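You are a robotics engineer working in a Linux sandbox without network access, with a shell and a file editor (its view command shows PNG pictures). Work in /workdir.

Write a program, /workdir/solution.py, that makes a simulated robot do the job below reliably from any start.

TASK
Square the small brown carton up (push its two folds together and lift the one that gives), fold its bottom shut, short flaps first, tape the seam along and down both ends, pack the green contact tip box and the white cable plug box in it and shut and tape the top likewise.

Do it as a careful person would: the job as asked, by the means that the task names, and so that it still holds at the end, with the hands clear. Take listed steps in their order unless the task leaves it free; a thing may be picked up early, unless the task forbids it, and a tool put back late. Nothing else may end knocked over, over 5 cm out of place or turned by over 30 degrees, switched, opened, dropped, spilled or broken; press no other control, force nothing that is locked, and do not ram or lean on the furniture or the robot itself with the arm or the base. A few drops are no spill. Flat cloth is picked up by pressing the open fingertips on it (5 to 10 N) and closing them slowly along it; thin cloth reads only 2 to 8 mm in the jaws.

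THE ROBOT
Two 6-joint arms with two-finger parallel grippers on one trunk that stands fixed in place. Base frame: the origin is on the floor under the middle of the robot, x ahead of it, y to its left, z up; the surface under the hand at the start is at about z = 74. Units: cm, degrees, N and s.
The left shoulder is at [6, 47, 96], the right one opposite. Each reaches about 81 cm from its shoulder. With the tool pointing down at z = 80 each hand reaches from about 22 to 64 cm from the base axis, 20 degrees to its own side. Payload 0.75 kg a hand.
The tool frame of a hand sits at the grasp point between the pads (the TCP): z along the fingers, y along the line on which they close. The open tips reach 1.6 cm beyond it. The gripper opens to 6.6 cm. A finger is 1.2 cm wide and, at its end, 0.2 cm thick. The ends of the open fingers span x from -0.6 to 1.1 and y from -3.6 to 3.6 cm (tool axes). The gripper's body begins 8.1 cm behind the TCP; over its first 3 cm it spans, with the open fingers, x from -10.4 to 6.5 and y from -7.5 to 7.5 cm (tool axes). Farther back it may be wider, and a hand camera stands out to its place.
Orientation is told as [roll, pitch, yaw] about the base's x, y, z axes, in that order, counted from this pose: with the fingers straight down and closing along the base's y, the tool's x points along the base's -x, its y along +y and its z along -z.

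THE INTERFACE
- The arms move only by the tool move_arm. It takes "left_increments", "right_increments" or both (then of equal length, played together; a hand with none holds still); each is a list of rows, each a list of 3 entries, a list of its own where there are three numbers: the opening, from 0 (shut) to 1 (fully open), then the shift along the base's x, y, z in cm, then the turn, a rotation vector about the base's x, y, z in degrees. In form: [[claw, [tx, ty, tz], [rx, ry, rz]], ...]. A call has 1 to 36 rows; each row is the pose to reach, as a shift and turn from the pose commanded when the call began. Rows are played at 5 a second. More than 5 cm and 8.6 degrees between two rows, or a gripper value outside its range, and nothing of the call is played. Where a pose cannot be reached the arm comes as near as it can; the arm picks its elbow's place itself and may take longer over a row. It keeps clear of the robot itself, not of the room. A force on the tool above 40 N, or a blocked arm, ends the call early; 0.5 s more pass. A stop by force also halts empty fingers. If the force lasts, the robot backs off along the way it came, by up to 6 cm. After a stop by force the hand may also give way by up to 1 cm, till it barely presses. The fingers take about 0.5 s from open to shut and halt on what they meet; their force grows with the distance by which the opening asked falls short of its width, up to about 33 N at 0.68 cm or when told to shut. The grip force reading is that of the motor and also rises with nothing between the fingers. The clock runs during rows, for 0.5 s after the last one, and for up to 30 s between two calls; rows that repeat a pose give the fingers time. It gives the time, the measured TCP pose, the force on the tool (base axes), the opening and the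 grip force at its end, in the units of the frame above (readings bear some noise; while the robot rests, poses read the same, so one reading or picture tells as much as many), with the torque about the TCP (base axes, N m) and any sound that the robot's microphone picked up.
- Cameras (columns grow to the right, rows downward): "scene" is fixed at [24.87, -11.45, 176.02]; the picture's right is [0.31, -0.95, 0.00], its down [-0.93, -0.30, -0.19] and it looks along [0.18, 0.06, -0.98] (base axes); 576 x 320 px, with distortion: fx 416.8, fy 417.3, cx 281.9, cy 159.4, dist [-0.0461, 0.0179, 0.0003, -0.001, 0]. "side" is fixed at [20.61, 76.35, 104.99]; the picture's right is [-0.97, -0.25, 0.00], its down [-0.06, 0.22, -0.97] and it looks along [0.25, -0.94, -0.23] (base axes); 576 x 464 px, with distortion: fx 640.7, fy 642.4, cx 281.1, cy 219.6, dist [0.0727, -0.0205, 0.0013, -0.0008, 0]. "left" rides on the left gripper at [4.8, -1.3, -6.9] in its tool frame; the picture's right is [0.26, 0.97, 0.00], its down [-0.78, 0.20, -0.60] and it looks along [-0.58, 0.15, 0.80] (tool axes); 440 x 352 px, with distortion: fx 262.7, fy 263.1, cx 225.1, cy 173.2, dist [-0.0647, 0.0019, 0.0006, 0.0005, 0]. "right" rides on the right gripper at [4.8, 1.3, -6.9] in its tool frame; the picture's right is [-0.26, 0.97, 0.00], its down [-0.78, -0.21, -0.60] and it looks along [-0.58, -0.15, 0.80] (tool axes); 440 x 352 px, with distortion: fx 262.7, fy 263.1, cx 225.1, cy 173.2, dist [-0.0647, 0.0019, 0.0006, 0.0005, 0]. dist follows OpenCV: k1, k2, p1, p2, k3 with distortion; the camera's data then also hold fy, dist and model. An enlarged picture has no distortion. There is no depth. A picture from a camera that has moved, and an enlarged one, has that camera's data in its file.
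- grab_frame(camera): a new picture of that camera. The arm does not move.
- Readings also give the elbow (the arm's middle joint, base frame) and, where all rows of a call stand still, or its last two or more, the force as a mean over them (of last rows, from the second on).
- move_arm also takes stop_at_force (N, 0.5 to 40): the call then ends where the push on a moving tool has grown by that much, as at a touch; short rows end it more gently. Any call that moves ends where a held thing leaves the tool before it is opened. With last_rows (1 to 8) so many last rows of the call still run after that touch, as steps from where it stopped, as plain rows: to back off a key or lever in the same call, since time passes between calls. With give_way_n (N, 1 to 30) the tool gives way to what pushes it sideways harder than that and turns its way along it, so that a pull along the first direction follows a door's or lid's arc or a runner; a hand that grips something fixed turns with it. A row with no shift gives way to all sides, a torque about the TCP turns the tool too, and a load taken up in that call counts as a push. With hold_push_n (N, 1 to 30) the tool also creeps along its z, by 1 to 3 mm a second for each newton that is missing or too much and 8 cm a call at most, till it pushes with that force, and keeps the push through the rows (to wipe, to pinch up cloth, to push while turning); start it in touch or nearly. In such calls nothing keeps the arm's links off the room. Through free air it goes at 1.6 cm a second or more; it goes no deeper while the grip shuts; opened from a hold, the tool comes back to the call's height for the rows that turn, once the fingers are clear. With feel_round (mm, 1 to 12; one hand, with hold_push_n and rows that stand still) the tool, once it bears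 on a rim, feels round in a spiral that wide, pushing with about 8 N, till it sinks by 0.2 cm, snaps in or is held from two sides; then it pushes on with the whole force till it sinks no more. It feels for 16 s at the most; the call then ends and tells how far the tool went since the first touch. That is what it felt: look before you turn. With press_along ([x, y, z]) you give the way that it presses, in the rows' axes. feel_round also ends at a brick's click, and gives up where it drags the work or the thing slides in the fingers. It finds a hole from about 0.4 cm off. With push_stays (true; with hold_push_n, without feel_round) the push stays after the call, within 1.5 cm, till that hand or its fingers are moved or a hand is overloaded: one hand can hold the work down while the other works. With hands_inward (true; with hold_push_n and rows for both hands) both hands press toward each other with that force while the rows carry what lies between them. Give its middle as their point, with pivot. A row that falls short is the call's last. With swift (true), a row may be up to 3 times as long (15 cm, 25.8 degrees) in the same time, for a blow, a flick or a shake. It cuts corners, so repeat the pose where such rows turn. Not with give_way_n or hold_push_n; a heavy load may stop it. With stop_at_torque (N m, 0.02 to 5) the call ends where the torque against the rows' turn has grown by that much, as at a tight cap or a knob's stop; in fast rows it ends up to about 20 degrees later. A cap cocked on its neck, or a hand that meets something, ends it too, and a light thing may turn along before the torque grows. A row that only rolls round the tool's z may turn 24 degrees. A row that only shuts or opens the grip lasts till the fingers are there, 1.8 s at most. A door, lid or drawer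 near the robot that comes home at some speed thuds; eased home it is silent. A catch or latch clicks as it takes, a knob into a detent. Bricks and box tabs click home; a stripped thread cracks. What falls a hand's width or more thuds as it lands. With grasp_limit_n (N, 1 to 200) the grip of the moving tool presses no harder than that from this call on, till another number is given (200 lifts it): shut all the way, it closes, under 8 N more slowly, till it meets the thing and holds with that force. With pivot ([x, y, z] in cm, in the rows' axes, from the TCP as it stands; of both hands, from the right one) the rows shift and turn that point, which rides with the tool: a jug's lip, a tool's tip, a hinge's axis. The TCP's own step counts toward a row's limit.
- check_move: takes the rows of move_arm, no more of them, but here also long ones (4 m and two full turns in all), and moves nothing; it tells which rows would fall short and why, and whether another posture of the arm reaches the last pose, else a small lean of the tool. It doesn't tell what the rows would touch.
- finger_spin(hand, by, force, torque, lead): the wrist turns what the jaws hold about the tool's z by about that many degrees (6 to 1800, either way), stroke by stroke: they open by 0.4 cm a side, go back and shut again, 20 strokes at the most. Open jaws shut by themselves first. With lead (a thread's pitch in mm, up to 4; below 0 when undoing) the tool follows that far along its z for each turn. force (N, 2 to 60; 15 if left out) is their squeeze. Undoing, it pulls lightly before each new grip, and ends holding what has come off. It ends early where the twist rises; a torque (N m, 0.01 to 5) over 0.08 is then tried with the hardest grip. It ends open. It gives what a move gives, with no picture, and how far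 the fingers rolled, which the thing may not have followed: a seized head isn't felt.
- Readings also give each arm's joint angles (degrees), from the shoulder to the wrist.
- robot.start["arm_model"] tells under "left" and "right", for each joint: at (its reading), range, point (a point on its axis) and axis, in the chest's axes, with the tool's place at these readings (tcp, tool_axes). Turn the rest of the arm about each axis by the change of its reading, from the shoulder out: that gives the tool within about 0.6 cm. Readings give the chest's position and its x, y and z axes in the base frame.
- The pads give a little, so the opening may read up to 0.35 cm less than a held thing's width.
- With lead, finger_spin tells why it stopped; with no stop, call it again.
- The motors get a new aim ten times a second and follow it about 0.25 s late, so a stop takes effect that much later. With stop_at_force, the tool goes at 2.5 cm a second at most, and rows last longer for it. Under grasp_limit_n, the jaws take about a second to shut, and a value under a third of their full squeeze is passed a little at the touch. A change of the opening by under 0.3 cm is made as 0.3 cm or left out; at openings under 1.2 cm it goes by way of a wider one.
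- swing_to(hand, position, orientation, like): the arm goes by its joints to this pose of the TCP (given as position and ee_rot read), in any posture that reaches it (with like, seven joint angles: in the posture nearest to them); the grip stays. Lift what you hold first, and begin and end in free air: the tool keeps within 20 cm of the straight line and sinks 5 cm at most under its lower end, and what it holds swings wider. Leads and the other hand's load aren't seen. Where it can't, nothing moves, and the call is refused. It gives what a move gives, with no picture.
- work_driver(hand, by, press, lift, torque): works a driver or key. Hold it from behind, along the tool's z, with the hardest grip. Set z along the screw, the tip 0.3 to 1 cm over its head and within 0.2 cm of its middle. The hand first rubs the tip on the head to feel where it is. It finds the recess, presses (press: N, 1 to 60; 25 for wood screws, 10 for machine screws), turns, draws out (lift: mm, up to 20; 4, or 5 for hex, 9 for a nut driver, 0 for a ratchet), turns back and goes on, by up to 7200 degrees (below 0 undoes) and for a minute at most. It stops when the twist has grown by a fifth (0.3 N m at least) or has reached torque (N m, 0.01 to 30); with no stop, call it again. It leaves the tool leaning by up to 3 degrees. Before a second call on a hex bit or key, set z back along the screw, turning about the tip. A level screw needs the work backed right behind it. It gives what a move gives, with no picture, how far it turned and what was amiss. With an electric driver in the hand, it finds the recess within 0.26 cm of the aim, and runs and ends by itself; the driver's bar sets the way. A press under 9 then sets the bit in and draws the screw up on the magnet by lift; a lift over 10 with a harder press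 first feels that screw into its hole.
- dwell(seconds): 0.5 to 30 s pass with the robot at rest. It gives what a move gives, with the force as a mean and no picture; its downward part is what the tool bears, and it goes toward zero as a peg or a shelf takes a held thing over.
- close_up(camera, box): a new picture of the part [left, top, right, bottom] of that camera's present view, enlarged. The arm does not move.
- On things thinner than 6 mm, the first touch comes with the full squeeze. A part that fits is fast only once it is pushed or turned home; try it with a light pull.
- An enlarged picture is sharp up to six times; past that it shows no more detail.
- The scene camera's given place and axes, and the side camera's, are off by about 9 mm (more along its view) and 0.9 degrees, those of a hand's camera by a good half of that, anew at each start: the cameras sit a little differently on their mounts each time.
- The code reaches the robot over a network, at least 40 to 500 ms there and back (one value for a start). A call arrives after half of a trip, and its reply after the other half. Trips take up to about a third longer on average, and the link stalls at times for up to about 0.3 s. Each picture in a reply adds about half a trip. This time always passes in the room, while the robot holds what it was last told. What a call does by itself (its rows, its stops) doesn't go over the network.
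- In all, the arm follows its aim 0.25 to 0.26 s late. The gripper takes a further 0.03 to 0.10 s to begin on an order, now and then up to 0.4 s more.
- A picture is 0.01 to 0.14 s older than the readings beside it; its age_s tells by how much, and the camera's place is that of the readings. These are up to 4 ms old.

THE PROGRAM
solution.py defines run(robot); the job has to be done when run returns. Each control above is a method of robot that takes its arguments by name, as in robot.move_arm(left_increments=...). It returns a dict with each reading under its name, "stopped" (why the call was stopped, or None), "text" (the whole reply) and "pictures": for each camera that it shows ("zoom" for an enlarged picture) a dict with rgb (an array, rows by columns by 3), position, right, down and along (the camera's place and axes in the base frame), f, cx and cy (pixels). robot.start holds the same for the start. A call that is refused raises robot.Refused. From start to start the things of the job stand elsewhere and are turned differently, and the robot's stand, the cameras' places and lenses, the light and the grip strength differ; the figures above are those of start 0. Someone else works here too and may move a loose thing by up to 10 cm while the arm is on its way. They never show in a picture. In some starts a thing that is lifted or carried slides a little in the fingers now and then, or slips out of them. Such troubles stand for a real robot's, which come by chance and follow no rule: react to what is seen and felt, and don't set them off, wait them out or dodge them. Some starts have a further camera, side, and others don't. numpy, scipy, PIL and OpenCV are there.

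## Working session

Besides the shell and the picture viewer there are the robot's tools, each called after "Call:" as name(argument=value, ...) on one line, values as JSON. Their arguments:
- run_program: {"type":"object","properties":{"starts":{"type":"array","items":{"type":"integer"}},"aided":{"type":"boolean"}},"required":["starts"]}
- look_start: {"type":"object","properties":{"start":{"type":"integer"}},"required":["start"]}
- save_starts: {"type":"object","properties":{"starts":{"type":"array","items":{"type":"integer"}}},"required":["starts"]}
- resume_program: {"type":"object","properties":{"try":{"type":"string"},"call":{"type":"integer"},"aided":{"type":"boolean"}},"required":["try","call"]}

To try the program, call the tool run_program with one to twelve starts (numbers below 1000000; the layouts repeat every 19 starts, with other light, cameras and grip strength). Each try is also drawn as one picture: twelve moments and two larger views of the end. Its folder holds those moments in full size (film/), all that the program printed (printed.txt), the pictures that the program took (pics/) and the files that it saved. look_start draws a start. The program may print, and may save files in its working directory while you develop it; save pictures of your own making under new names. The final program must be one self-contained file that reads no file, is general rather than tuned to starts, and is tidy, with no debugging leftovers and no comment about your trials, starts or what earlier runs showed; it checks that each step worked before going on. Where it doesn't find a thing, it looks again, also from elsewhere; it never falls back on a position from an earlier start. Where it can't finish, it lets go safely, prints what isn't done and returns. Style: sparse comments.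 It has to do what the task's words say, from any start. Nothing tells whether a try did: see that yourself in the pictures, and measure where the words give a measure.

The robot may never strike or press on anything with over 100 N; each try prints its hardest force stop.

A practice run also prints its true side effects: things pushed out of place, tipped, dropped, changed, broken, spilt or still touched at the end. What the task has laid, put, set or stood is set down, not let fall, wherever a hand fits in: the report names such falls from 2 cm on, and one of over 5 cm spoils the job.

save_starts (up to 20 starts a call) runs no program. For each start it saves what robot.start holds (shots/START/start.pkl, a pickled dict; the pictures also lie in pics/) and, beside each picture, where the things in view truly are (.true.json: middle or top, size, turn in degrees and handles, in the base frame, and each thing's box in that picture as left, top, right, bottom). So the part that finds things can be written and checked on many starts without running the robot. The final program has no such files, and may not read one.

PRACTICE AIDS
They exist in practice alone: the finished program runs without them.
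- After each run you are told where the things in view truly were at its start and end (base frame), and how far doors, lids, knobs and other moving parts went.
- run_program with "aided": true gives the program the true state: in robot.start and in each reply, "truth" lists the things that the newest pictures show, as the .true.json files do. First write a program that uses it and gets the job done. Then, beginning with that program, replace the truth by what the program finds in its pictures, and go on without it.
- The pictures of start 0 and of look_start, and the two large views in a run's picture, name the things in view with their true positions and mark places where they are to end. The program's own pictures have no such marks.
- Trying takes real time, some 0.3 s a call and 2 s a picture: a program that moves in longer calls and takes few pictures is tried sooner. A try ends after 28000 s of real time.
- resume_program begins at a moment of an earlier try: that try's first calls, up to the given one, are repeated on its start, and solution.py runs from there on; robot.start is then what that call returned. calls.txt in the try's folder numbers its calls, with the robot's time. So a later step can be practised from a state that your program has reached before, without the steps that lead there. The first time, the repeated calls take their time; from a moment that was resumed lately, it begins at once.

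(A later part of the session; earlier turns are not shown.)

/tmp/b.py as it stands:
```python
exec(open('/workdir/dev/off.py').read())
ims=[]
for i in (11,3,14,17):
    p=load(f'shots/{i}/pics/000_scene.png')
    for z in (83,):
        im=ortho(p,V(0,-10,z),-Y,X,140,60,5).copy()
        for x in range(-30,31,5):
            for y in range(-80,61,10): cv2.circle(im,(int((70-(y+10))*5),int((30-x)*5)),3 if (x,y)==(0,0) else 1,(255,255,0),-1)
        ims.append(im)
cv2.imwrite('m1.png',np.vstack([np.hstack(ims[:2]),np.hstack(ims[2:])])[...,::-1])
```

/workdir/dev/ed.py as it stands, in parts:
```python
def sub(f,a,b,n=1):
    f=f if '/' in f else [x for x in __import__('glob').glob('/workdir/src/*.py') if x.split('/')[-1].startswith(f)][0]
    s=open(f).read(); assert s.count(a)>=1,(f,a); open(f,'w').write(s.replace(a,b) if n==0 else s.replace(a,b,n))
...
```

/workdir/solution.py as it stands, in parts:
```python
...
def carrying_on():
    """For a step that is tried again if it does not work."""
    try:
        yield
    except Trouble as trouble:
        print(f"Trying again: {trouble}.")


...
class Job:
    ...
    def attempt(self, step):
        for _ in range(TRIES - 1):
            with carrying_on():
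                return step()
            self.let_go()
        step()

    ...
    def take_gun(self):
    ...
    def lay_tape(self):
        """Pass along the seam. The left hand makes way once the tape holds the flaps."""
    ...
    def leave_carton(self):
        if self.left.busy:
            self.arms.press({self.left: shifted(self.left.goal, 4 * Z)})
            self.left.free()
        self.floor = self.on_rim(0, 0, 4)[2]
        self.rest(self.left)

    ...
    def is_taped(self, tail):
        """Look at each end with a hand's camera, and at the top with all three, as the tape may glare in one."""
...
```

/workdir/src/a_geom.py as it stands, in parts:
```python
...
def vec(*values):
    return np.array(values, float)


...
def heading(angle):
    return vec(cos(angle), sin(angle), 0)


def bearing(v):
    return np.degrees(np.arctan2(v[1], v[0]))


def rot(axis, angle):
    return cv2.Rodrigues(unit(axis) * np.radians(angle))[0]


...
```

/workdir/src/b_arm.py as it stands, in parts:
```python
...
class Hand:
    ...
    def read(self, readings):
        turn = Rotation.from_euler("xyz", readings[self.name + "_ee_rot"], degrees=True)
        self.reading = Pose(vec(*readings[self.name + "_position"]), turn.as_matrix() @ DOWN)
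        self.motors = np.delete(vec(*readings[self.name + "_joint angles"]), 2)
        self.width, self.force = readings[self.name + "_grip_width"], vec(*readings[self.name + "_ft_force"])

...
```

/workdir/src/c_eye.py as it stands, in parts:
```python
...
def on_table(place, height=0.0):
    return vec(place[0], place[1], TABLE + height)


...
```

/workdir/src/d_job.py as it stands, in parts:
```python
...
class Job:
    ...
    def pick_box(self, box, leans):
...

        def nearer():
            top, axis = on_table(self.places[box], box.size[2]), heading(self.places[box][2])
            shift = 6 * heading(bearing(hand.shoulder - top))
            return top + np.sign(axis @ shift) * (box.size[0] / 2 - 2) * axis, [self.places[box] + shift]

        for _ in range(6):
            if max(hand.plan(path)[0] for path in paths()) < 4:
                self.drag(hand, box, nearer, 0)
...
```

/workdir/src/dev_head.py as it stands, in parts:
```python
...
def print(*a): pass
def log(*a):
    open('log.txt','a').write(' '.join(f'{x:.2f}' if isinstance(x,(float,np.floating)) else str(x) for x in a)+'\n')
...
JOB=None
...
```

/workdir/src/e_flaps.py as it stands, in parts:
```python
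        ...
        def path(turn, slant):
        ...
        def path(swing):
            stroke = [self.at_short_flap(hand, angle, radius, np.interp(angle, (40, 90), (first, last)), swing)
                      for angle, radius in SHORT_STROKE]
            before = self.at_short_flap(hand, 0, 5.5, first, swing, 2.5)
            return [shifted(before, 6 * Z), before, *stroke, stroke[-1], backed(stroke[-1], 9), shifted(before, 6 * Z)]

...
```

View /workdir/m1.png

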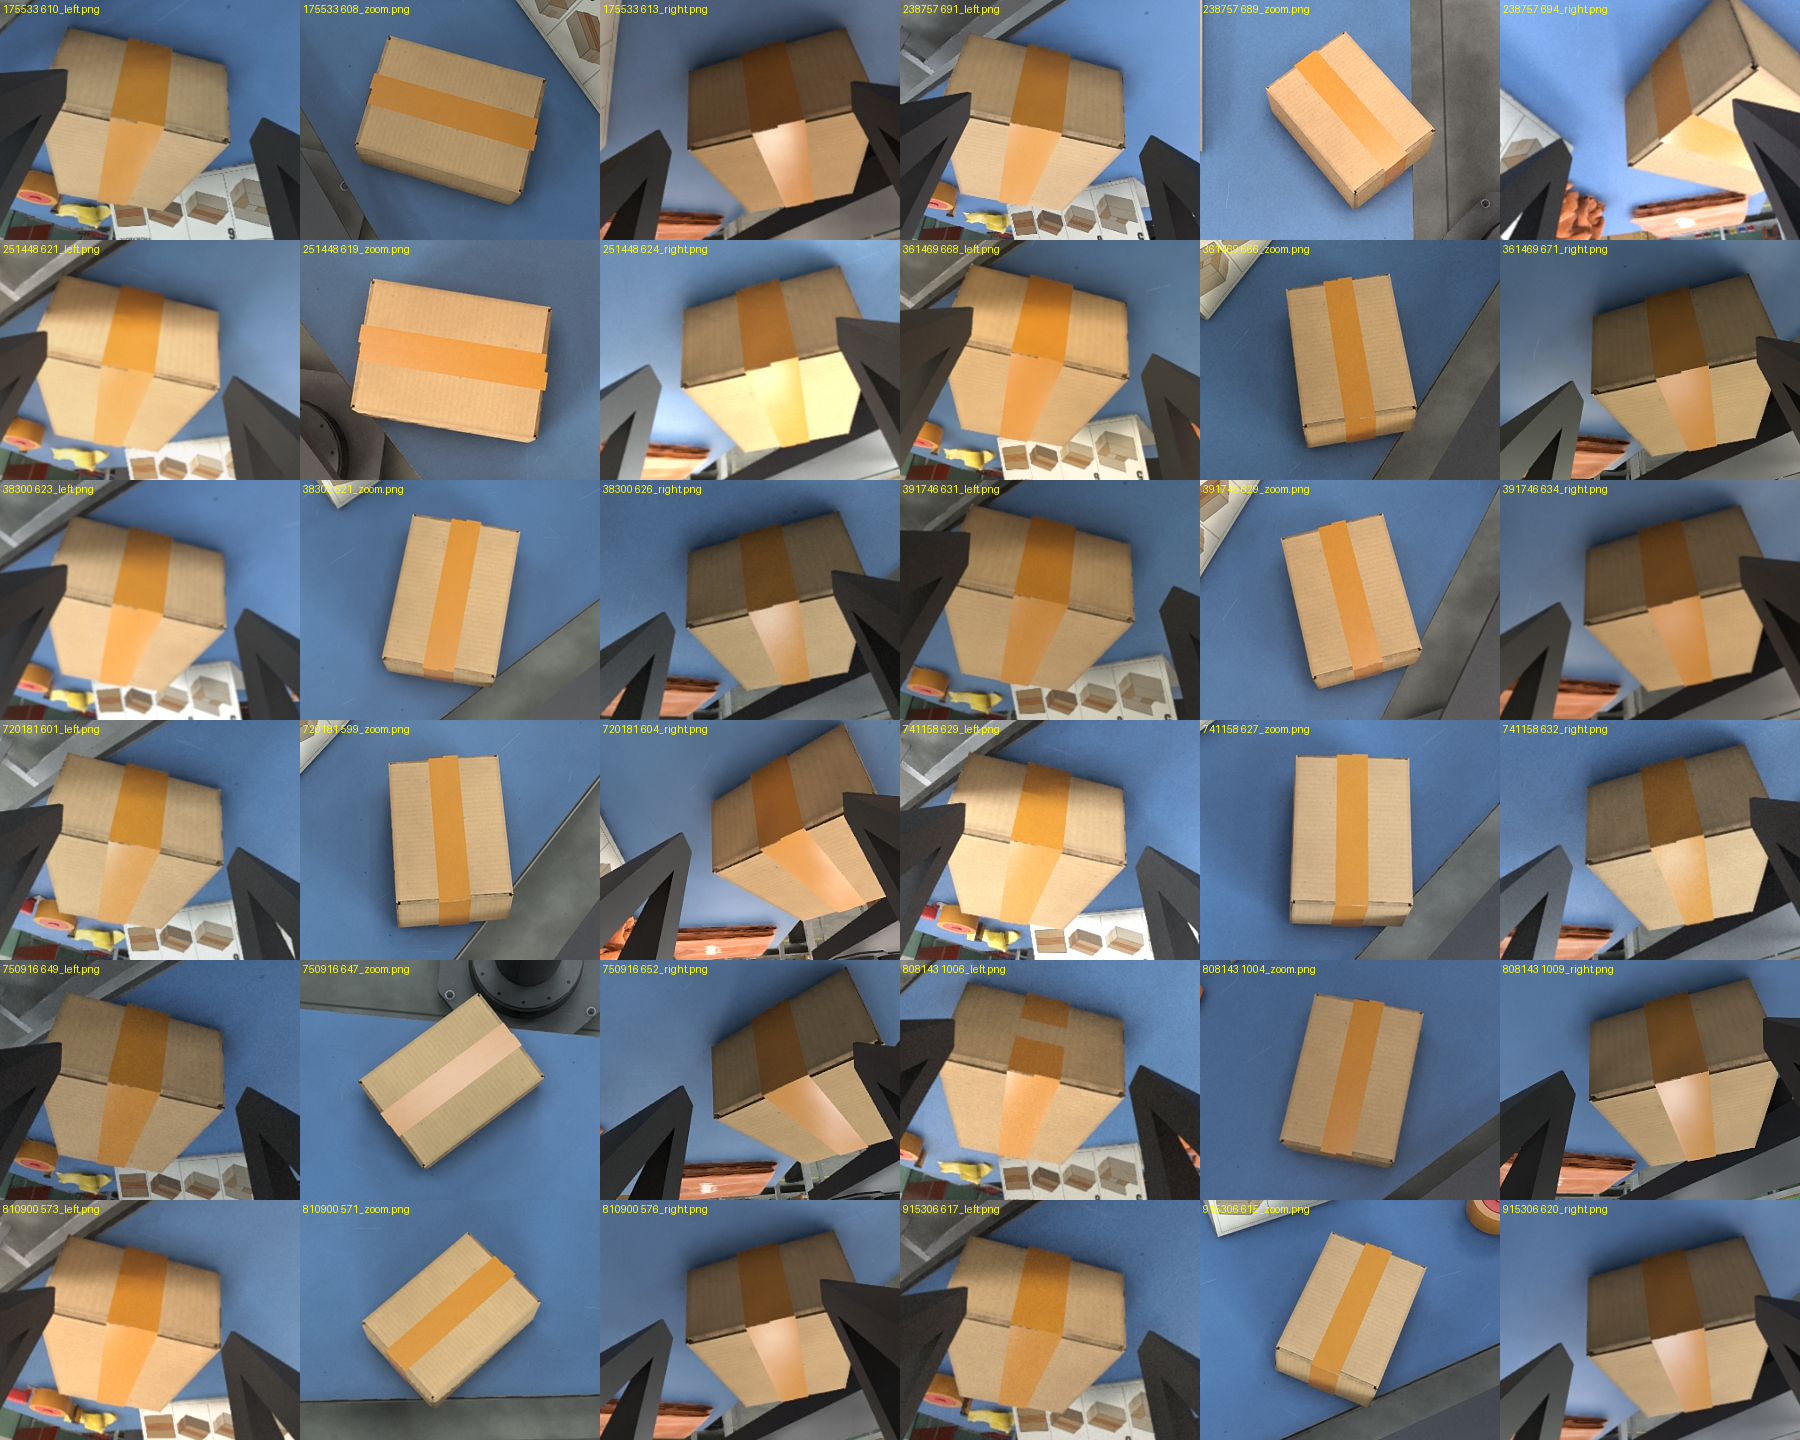

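```bash
cd /workdir; cat dev/mont.py; python3 - <<'EOF'
import glob,os,sys
sys.path.insert(0,'dev')
from mont import mont
def num(f): return int(os.path.basename(f).split('_')[0])
for s in ('915306','808143','750916'):
    print(s,[os.path.basename(f)[:-4] for f in sorted(glob.glob(f'runs/117_start{s}/pics/*.png'),key=num)][25:])
EOF
grep -n "" runs/117_start808143/calls.txt | sed -n '300,306p'
```

```text
import sys
from PIL import Image, ImageDraw
def mont(files,out,cols=3,scale=1.0):
    ims=[Image.open(f).convert('RGB') for f in files]
    ims=[i.resize((int(i.width*scale),int(i.height*scale)),Image.LANCZOS) for i in ims]
    w=max(i.width for i in ims);h=max(i.height for i in ims)
    rows=(len(ims)+cols-1)//cols
    W=Image.new('RGB',(w*cols,h*rows))
    d=ImageDraw.Draw(W)
    for k,i in enumerate(ims):
        W.paste(i,((k%cols)*w,(k//cols)*h))
        d.text(((k%cols)*w+3,(k//cols)*h+3),files[k].split('/')[-1],fill=(255,255,0))
    W.save(out)
if __name__=='__main__':
    mont(sys.argv[4:],sys.argv[1],int(sys.argv[2]),float(sys.argv[3]))
915306 ['058_scene', '059_zoom', '061_scene', '064_left', '077_left', '080_right', '081_zoom', '083_right', '084_zoom', '091_zoom', '094_left', '095_right', '096_zoom', '118_right', '119_zoom', '121_left', '122_right', '123_zoom', '143_right', '144_zoom', '146_left', '147_right', '148_zoom', '172_right', '173_zoom', '174_right', '175_zoom', '180_right', '181_zoom', '193_zoom', '194_zoom', '195_zoom', '198_right', '199_zoom', '208_left', '209_right', '210_zoom', '219_scene', '220_zoom', '224_left', '225_zoom', '228_zoom', '231_zoom', '255_left', '256_zoom', '258_left', '259_zoom', '268_zoom', '270_zoom', '285_left', '286_zoom', '295_scene', '296_zoom', '299_right', '305_zoom', '310_zoom', '312_zoom', '333_zoom', '367_scene', '368_zoom',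 '370_zoom', '371_zoom', '373_left', '376_right', '378_zoom', '385_left', '386_right', '387_zoom', '397_left', '398_right', '399_zoom', '417_zoom', '418_zoom', '419_zoom', '420_zoom', '421_zoom', '423_left', '431_left', '432_zoom', '440_zoom', '441_zoom', '442_zoom', '444_left', '453_left', '454_zoom', '463_zoom', '464_zoom', '465_zoom', '466_zoom', '467_zoom', '469_left', '470_right', '471_zoom', '480_scene', '481_zoom', '485_left', '486_zoom', '489_zoom', '491_zoom', '512_left', '513_zoom', '519_zoom', '521_zoom', '535_left', '536_zoom', '544_scene', '545_zoom', '548_right', '552_zoom', '556_zoom', '558_zoom', '577_zoom', '611_scene', '612_zoom', '614_zoom', '615_zoom', '617_left', '620_right', '623_scene', '624_zoom']
808143 ['055_scene', '056_zoom', '058_scene', '061_left', '074_left', '077_left', '082_zoom', '085_left', '086_zoom', '088_scene', '089_zoom', '091_left', '104_left', '107_right', '108_zoom', '110_right', '111_zoom', '118_zoom', '120_left', '121_right', '123_zoom', '140_right', '141_zoom', '143_left', '144_right', '145_zoom', '169_right', '170_zoom', '171_right', '172_zoom', '179_right', '180_zoom', '182_scene', '184_right', '186_right', '187_zoom', '198_zoom', '199_zoom', '200_zoom', '202_right', '203_zoom', '214_left', '215_right', '216_zoom', '225_scene', '226_zoom', '230_left', '231_zoom', '234_zoom', '255_left', '256_zoom', '258_left', '259_zoom', '266_zoom', '268_zoom', '282_left', '283_zoom', '291_scene', '292_zoom', '295_right', '299_zoom', '304_zoom', '306_zoom', '329_zoom', '366_scene', '367_zoom', '369_zoom', '370_zoom', '372_left', '374_zoom', '376_scene', '377_zoom', '380_right', '384_zoom', '390_zoom', '395_zoom', '397_zoom', '436_scene', '437_zoom', '440_zoom', '441_zoom', '443_left', '445_zoom', '450_left', '451_right', '452_zoom', '464_scene',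 '465_zoom', '468_right', '472_zoom', '479_zoom', '484_zoom', '486_zoom', '526_scene', '527_zoom', '530_zoom', '531_zoom', '533_left', '535_zoom', '537_scene', '538_zoom', '541_right', '545_zoom', '552_zoom', '556_zoom', '558_zoom', '603_scene', '604_zoom', '606_zoom', '607_zoom', '609_left', '612_right', '614_zoom', '620_left', '621_right', '622_zoom', '632_left', '633_right', '634_zoom', '651_zoom', '652_zoom', '653_zoom', '654_zoom', '655_zoom', '657_left', '665_left', '666_zoom', '676_zoom', '677_zoom', '678_zoom', '680_left', '687_left', '688_zoom', '696_zoom', '697_zoom', '698_zoom', '699_zoom', '700_zoom', '702_left', '703_right', '704_zoom', '712_scene', '713_zoom', '717_left', '718_zoom', '722_zoom', '724_zoom', '744_left', '745_zoom', '747_left', '748_zoom', '755_zoom', '757_zoom', '772_left', '773_zoom', '782_scene', '783_zoom', '786_right', '790_zoom', '794_zoom', '796_zoom', '815_zoom', '849_scene', '850_zoom', '855_zoom', '856_zoom', '858_left', '860_zoom', '862_scene', '863_zoom', '866_right', '870_zoom', '876_zoom', '880_zoom', '882_zoom', '926_scene', '927_zoom', '929_zoom', '930_zoom', '932_left', '934_zoom', '936_scene', '937_zoom', '940_right', '944_zoom', '950_zoom', '954_zoom', '956_zoom', '1000_scene', '1001_zoom', '1003_zoom', '1004_zoom', '1006_left', '1009_right', '1012_scene', '1013_zoom']
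750916 ['056_scene', '057_zoom', '059_scene', '062_left', '075_left', '079_left', '084_zoom', '087_left', '093_zoom', '096_left', '097_zoom', '099_scene', '100_zoom', '102_left', '103_zoom', '114_left', '127_left', '130_right', '131_zoom', '133_right', '134_zoom', '141_zoom', '143_left', '144_right', '145_zoom', '165_right', '166_zoom', '169_left', '170_right', '171_zoom', '196_right', '197_zoom', '198_right', '199_zoom', '206_right', '207_zoom', '210_scene', '212_right', '214_right', '215_zoom', '228_zoom', '229_zoom', '230_zoom', '232_right', '233_zoom', '244_left', '245_right', '246_zoom', '254_scene', '255_zoom', '259_left', '260_zoom', '263_zoom', '284_left', '285_zoom', '294_zoom', '296_zoom', '311_left', '312_zoom', '316_left', '317_zoom', '325_scene', '326_zoom', '329_right', '335_zoom', '340_zoom', '342_zoom', '364_zoom', '393_scene', '394_zoom', '396_zoom', '397_zoom', '399_left', '402_right', '404_zoom', '411_left', '412_right', '413_zoom', '422_left', '423_right', '424_zoom', '442_zoom', '443_zoom', '444_zoom', '445_zoom', '446_zoom', '448_left', '457_left', '458_zoom', '467_zoom', '468_zoom', '469_zoom', '471_left', '479_left', '480_zoom', '489_zoom', '490_zoom', '491_zoom', '492_zoom', '493_zoom', '495_left', '496_right', '497_zoom', '504_scene', '505_zoom', '509_left', '510_zoom', '515_zoom', '517_zoom', '536_left', '537_zoom', '539_left', '540_zoom', '548_zoom', '550_zoom', '565_left', '566_zoom', '574_scene', '575_zoom', '578_right', '583_zoom', '587_zoom', '589_zoom', '612_zoom', '643_scene', '644_zoom', '646_zoom', '647_zoom', '649_left', '652_right', '655_scene', '656_zoom']
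300:300 621.2 s move_arm
301:301 622.2 s move_arm
302:302 623.3 s move_arm
303:303 624.5 s move_arm
304:304 625.5 s move_arm
305:305 626.6 s move_arm
306:306 627.8 s move_arm
```

View /workdir/runs/117_start808143/film.png

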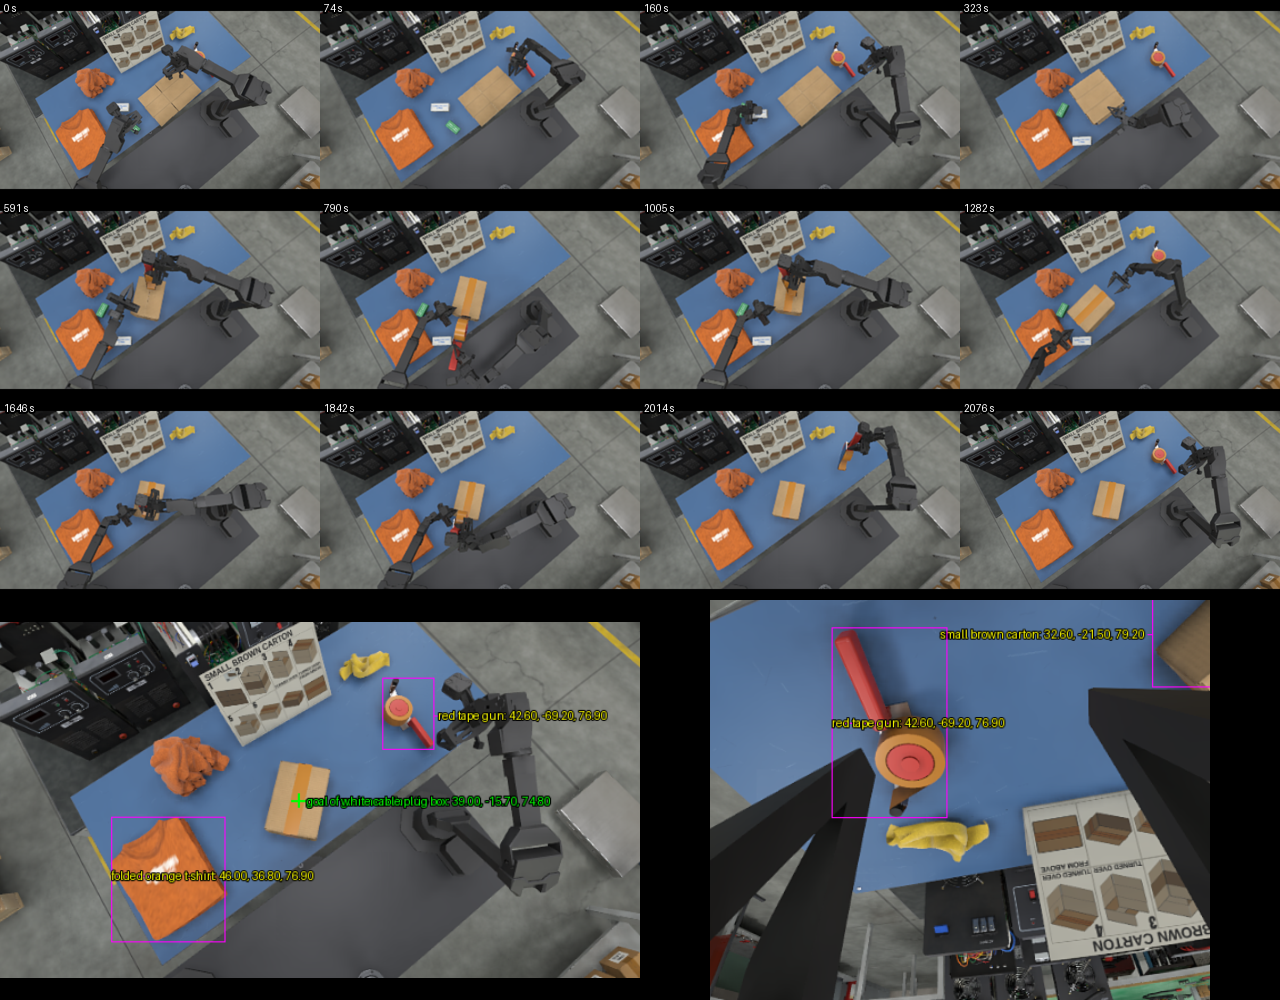

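```bash
cd /workdir; R=runs/117_start808143/pics; python3 dev/mont.py m1.png 4 0.9 $R/372_left.png $R/443_left.png $R/533_left.png $R/609_left.png $R/612_right.png $R/858_left.png $R/932_left.png $R/1006_left.png; python3 - <<'EOF'
import sys
sys.path.insert(0,'dev')
from PIL import Image,ImageDraw
import glob,os
def num(f): return int(os.path.basename(f).split('_')[0])
W=Image.new('RGB',(300*6,260*2)); D=ImageDraw.Draw(W)
for k,d in enumerate(sorted(glob.glob('runs/117_start*'))):
    fs=sorted(glob.glob(d+'/pics/*.png'),key=num)
    kinds=[f.split('_')[-1][:-4] for f in fs]
    # last run of >=5 zooms followed by left,right = check of the packing
    idx=[i for i in range(4,len(fs)-2) if kinds[i-4:i+1]==['zoom']*5 and kinds[i+1:i+3]==['left','right']]
    f=fs[idx[-1]-1] if idx else fs[0]
    im=Image.open(f).convert('RGB'); im.thumbnail((300,260)); xy=(300*(k%6),260*(k//6)); W.paste(im,xy); D.text((xy[0]+3,xy[1]+3),d.split('start')[1]+' '+os.path.basename(f),fill=(255,255,0))
W.save('m2.png')
EOF
```

```text
(no output)
```

View /workdir/m1.png

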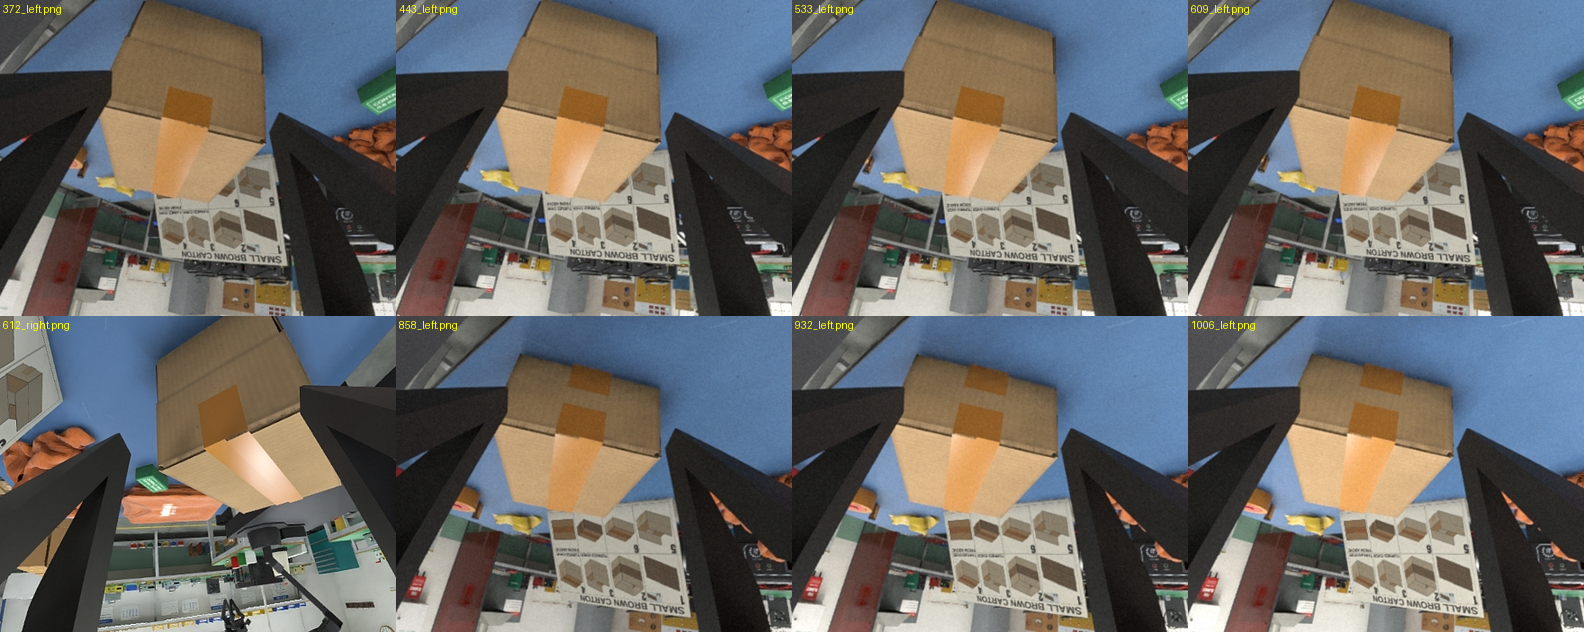

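View /workdir/m2.png

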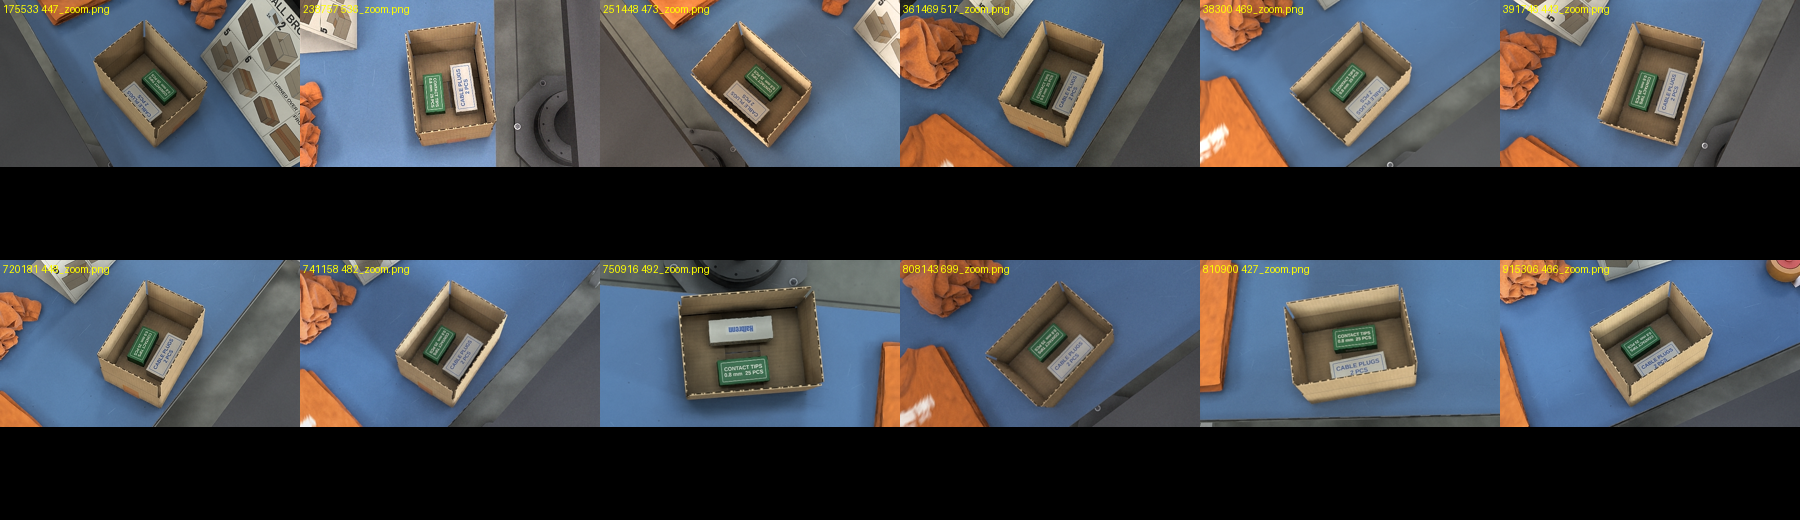

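```bash
cd /workdir; cat dev/b.py dev/order.py dev/lw.py; grep -n "def gshow" -A26 src/dev_head.py; R=runs/117_start750916/pics; python3 dev/mont.py m1.png 4 0.6 $R/079_left.png $R/084_zoom.png $R/087_left.png $R/093_zoom.png $R/096_left.png $R/097_zoom.png $R/100_zoom.png $R/102_left.png
```

```text
#!/usr/bin/env python3
"""b.py 'steps' | 'steps@run:mark' ...  ('...' in steps = the rest of the job); -m also dry-runs"""
import sys,base64,glob,os,subprocess
os.chdir('/workdir')

exec(open('dev/order.py').read())
args=[a for a in sys.argv[1:] if a!='-m']
head=''.join(open(f).read() for f in sorted(glob.glob('src/[a-z]_*.py'))+['src/dev_head.py']+glob.glob('/tmp/extra.py'))
def expand(steps,mark):
    o=[]; i=NAMES.index(mark)+1 if mark else 0
    for s in steps.split():
        if s=='...': o+=ALL[i:]
        elif s.startswith('..'): j=NAMES.index(s[2:])+1; o+=ALL[i:j]; i=j
        else: o.append(s)
    return o
plans=[]
for a in args:
    steps,_,at=a.partition('@'); state=None; st=0; mark=None
    if at:
        run,mark=at.split(':'); d=glob.glob('runs/'+run.replace('/','_start'))[0]; state=base64.b64encode(open(f'{d}/state_{mark}.bin','rb').read())
        print('resume',d[5:],[l for l in open(d+'/log.txt') if l.startswith('MARK '+mark+' ')][-1].split()[2]); st=int(d.split('start')[1])
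    plans.append((expand(steps,mark if mark in NAMES else None),state,st))
if '-m' in sys.argv:
    for p in plans:
        open('solution.py','w').write(head+f'PLANS = {[p[:2]]}\n')
        out=subprocess.run(['python3','dev/mock.py',str(p[2]%19)],capture_output=True,text=True); L=[l[:220] for l in (out.stdout+out.stderr).splitlines() if l and not l.startswith(('  ','MARK'))]
        print('\n'.join(L[:3]+L[3:][-6:]))
open('solution.py','w').write(head+f'PLANS = {[p[:2] for p in plans]}\n'); subprocess.run(['python3','-m','py_compile','solution.py'])
ALL="survey clear_boxes square_up stand_up shut_flaps tape turn_upright pack shut_flaps tape".split()
NAMES=ALL[:-2]+['shut_flapsT','tapeT']
#!/usr/bin/env python3
"lw.py RUN [first]: roller on the last wall: target:across,z(ez) and rips"
import sys,re,glob
first=len(sys.argv)>2
for f in sorted(glob.glob(f'/workdir/runs/{sys.argv[1]}_*/log.txt')):
    s=f.split('start')[1].split('/')[0]; top='B'; out=None; snd=''
    for l in open(f):
        if 'MARK pack' in l: top='T'
        if l.startswith('  >>'): snd+='R'*l.count('rip')+'S'*l.count('snap'); continue
        m=re.match(r'\s+(\d+) \((.*?)\) roller \[(.*?)\] dev \[(.*?)\] e \[(.*?)\]',l.replace('np.float64',''))
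        if not m: continue
        t=[float(x) for x in re.findall(r'-?[\d.]+',m[2])[:3]]; r,d,e=([float(x) for x in m[i].split()] for i in (3,4,5))
        if t[0]==(17.5 if first else -14.3): out=f'{s} {top} d{d[1]:.0f}'; snd=''
        if out and t[0] in ((15.5,13.5) if first else (-14.3,-13.5)): out+=f' |{t[1]}:{r[1]:+.1f},{r[2]:+.1f}({e[2]:+.1f}){snd}'
        if out and t[0] in ((10.7,) if first else (-19,17.5)): print(out+f' tw{d[2]:.0f}',snd); out=None
        snd=''
168:def gshow(tag,cam='scene'):
169-    r=JOB.arms.robot; h=JOB.right; F_=F(); r.grab_frame(camera=cam); T=things(r.truth); g=T.get('red tape gun')
170-    if MOCK or not g or 'centre' not in g: log('  ',r.n,tag,errs(h),F_); return
171-    C=vec(*g['centre']); H=vec(*g['handles'][0]); G=h.at.R@GUN_HOLD.R.T; d=vec(9.35,1.65,0.1)
172-    def f(x):
173-        M=Rotation.from_rotvec(x).as_matrix()@G; e=[*((M@d-(C-H))/0.06),(np.degrees(np.arccos(M[2,2]))-g['tilt'])/0.4,*(G.T@x/vec(.02,.2,.2))]
174-        e.append(np.hypot(M[0,0],M[1,0])*wrap(bearing(M[:,0])-g['yaw'])/0.4); return e
175-    x=least_squares(f,np.zeros(3)).x; M=Rotation.from_rotvec(x).as_matrix()@G; P=H+M@vec(23.15,-3.3,0)
176-    c=true_place(JOB.carton,r.truth) if 'c' in T else JOB.places[JOB.carton]
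177-    if JOB.carton is UPRIGHT: pass
178-    yaw=c[2]+180*round((JOB.places[JOB.carton][2]-c[2])/180)
179-    log('  ',r.n,tag,'roller',((P-on_table(c,JOB.carton.size[2]))@rot(Z,yaw)).round(1),'dev',(G.T@np.degrees(x)).round(),'e',(h.at.p-h.goal.p).round(1),'w',h.width,'c',c.round(1),'lag',(h.command.p-h.reading.p).round(1))
180-def cshow(tag):
181-    r=JOB.arms.robot; f=F(); r.grab_frame(camera='scene'); T=things(r.truth); c=T.get('c',{})
182-    log('  ',r.n,tag,errs(JOB.left),errs(JOB.right),f,c.get('centre'),c.get('yaw'),c.get('tilt'))
```

View /workdir/m1.png

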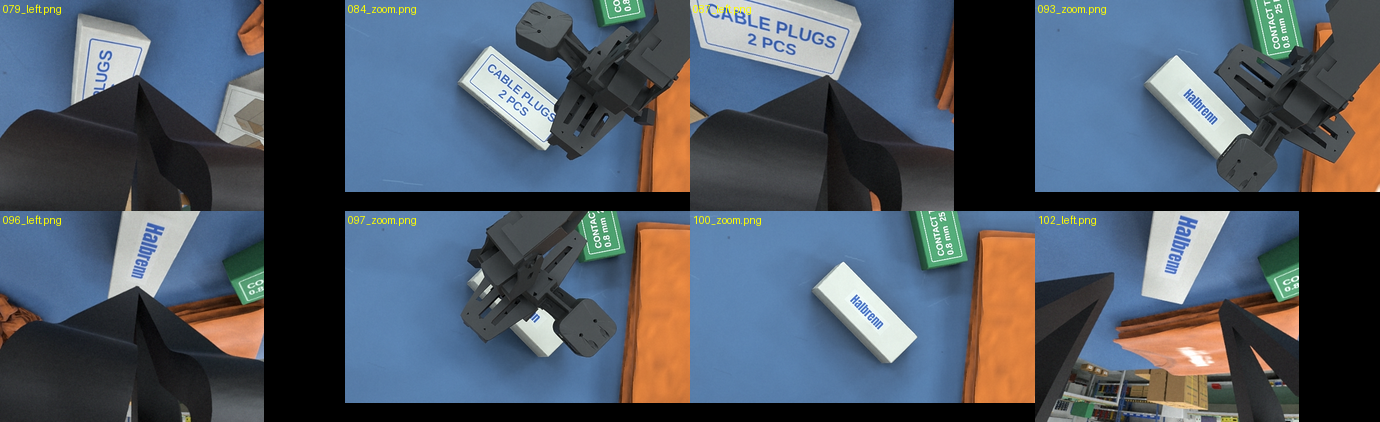

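```bash
cd /workdir; grep -n "^def run" -A42 src/dev_head.py | cut -c1-170; cat > /tmp/e2.py <<'EOF'
exec(open('dev/ed.py').read())
sub('d_','''        def nearer():
            top, axis = on_table(self.places[box], box.size[2]), heading(self.places[box][2])
            shift = 6 * heading(bearing(hand.shoulder - top))
            return top + np.sign(axis @ shift) * (box.size[0] / 2 - 2) * axis, [self.places[box] + shift]
''','''        def nearer():
            """Pressed near its leading end it follows straight, and near its trailing side it does not roll over."""
            top, turn = on_table(self.places[box], box.size[2]), rot(Z, self.places[box][2])
            way = heading(bearing(hand.shoulder - top))
            along, across, _ = way @ turn
            return top + turn @ vec(np.sign(along) * (box.size[0] / 2 - 2), -across, 0), [self.places[box] + 6 * way]
''')
EOF
python3 /tmp/e2.py; tail -22 dev/extra_slip.py
```

```text
102:def run(robot):
103-    global JOB,STATE
104-    STEPS,STATE=pick(robot)
105-    JOB=restore(robot,base64.b64decode(STATE)) if STATE else Job(Spy(robot))
106-    try:
107-        for i,s in enumerate(STEPS):
108-            eval(s if "(" in s else f"attempt({s})",globals(),{n:getattr(JOB,n) for n in dir(JOB)})
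109-            mark(''.join(c for c in s if c.isalnum() or c=='_')+('T' if JOB.carton is UPRIGHT and s not in('pack','turn_upright') else ''))
110-            if s=='survey': log('  lay',JOB.edge,JOB.flat_place,JOB.work_place,JOB.pack_place)
111-    except Exception as e: log('FAILED',traceback.format_exc()[-500:] if not isinstance(e,Trouble) else str(e)+' @ '+'>'.join(f.name for f in traceback.extract_tb(e._
112-if MOCK:
113-    def _sq(self):
114-        if self.places[FLAT][3]<80: self.break_open(); self.bend_over()
115-    Job.square_up=_sq
116-    def _cb(self):
117-        for b in BOXES*2: self.places[b]=self.parking(b)[0]
118-        for i,b in ((6,GREEN_BOX),(7,WHITE_BOX)): w=self.arms.robot.r.world; w[i]=(b.at(self.places[b])[0],w[i][1])
119-    Job.mock_clear=_cb
120-    def _sg(self,v): self.gun_hold=held(11,0,0); return True
121-    _fg=Job.find_gun
122-    Job.find_gun=lambda self: self.rest(self.right) if GUN in self.places else _fg(self)
123-    Job.see_hold=_sg
124-    _ro=Job.roll
125-    def _ro2(self,*a):
126-        old=Hand.at; Hand.at=property(lambda s:s.goal)
127-        try: _ro(self,*a)
128-        finally: Hand.at=old
129-    Job.roll=_ro2
130-    _lg=Job.lower_gun
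131-    def _lg2(self):
132-        old=Hand.at; Hand.at=property(lambda s:s.goal)
133-        try: _lg(self)
134-        finally: Hand.at=old
135-    Job.lower_gun=_lg2
136-    Job.tape_contrast=lambda self,*a:np.array([1.])
137-    Job.check_level=lambda self,*a:None
138-    def _so(self,c):
139-        if c in self.places: self.carton=c; self.rest(self.left,self.right)
140-        return self.carton is c
141-    Job.stands_open=_so
142-    _PK=set(); _pb=Job.pack_box
143-    def _pb2(self,b,t): _pb(self,b,t); _PK.add(b)
144-    Job.pack_box=_pb2; Job.is_packed=lambda self,b: b in _PK
    h=self.right
    if DROP[0] is not None and h in rows and h.holds is GUN:
        cum=np.cumsum(np.linalg.norm(np.diff([h.command.p]+[r.p for r in rows[h]],axis=0),axis=1))
        if cum[-1]>DROP[0] and not h.push:
            k=min(int(np.argmax(cum>DROP[0])),30); DROP[0]=None
            cut={x:r[:k+1]+[r[k]._replace(opening=OPEN if x is h else r[k].opening)]*4 for x,r in rows.items()}
            with suppress(Trouble): _play0(self,cut)
            h.opening=OPEN; h.restart(); h.free(); log('DROPPED',self.robot.n,h.at.p,[f.name for f in traceback.extract_stack()][-8:-3]); raise Trouble('slipped')
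        DROP[0]-=cum[-1]
    return _play0(self,rows)
Arms.play=_play3
def arm(most=230):
    if RNG[0] is None: RNG[0]=np.random.default_rng(int(abs(JOB.places[FLAT][0])*1e5))
    DROP[0]=RNG[0].uniform(10,most)
def cycle(k):
    j=JOB; arm(200)
    with carrying_on():
        j.take_gun(); j.bring_gun(); j.arms.travel({j.right:j.roller_at(TAPE_WAY[-1])},j.on_rim(0,0,4)[2])
    j.attempt(j.return_gun); DROP[0]=None
    j.look(j.carton)
    if not j.is_at(j.tape_place,2): log('  carton moved',j.places[j.carton][:3]-j.tape_place); j.attempt(lambda: j.slide_shut_carton(j.tape_place))
    j.eyes.view('scene')
```

```bash
cd /workdir; cat > /tmp/extra.py <<'EOF'
def one_pass(k=0):
    j=JOB
    with carrying_on():
        j.take_gun(); j.lay_tape(); j.leave_carton()
    j.attempt(j.return_gun); j.leave_carton()
    log('  taped?',j.is_taped(4.9))
EOF
dev/b.py '..shut_flaps one_pass()'
```

```text
(no output)
```

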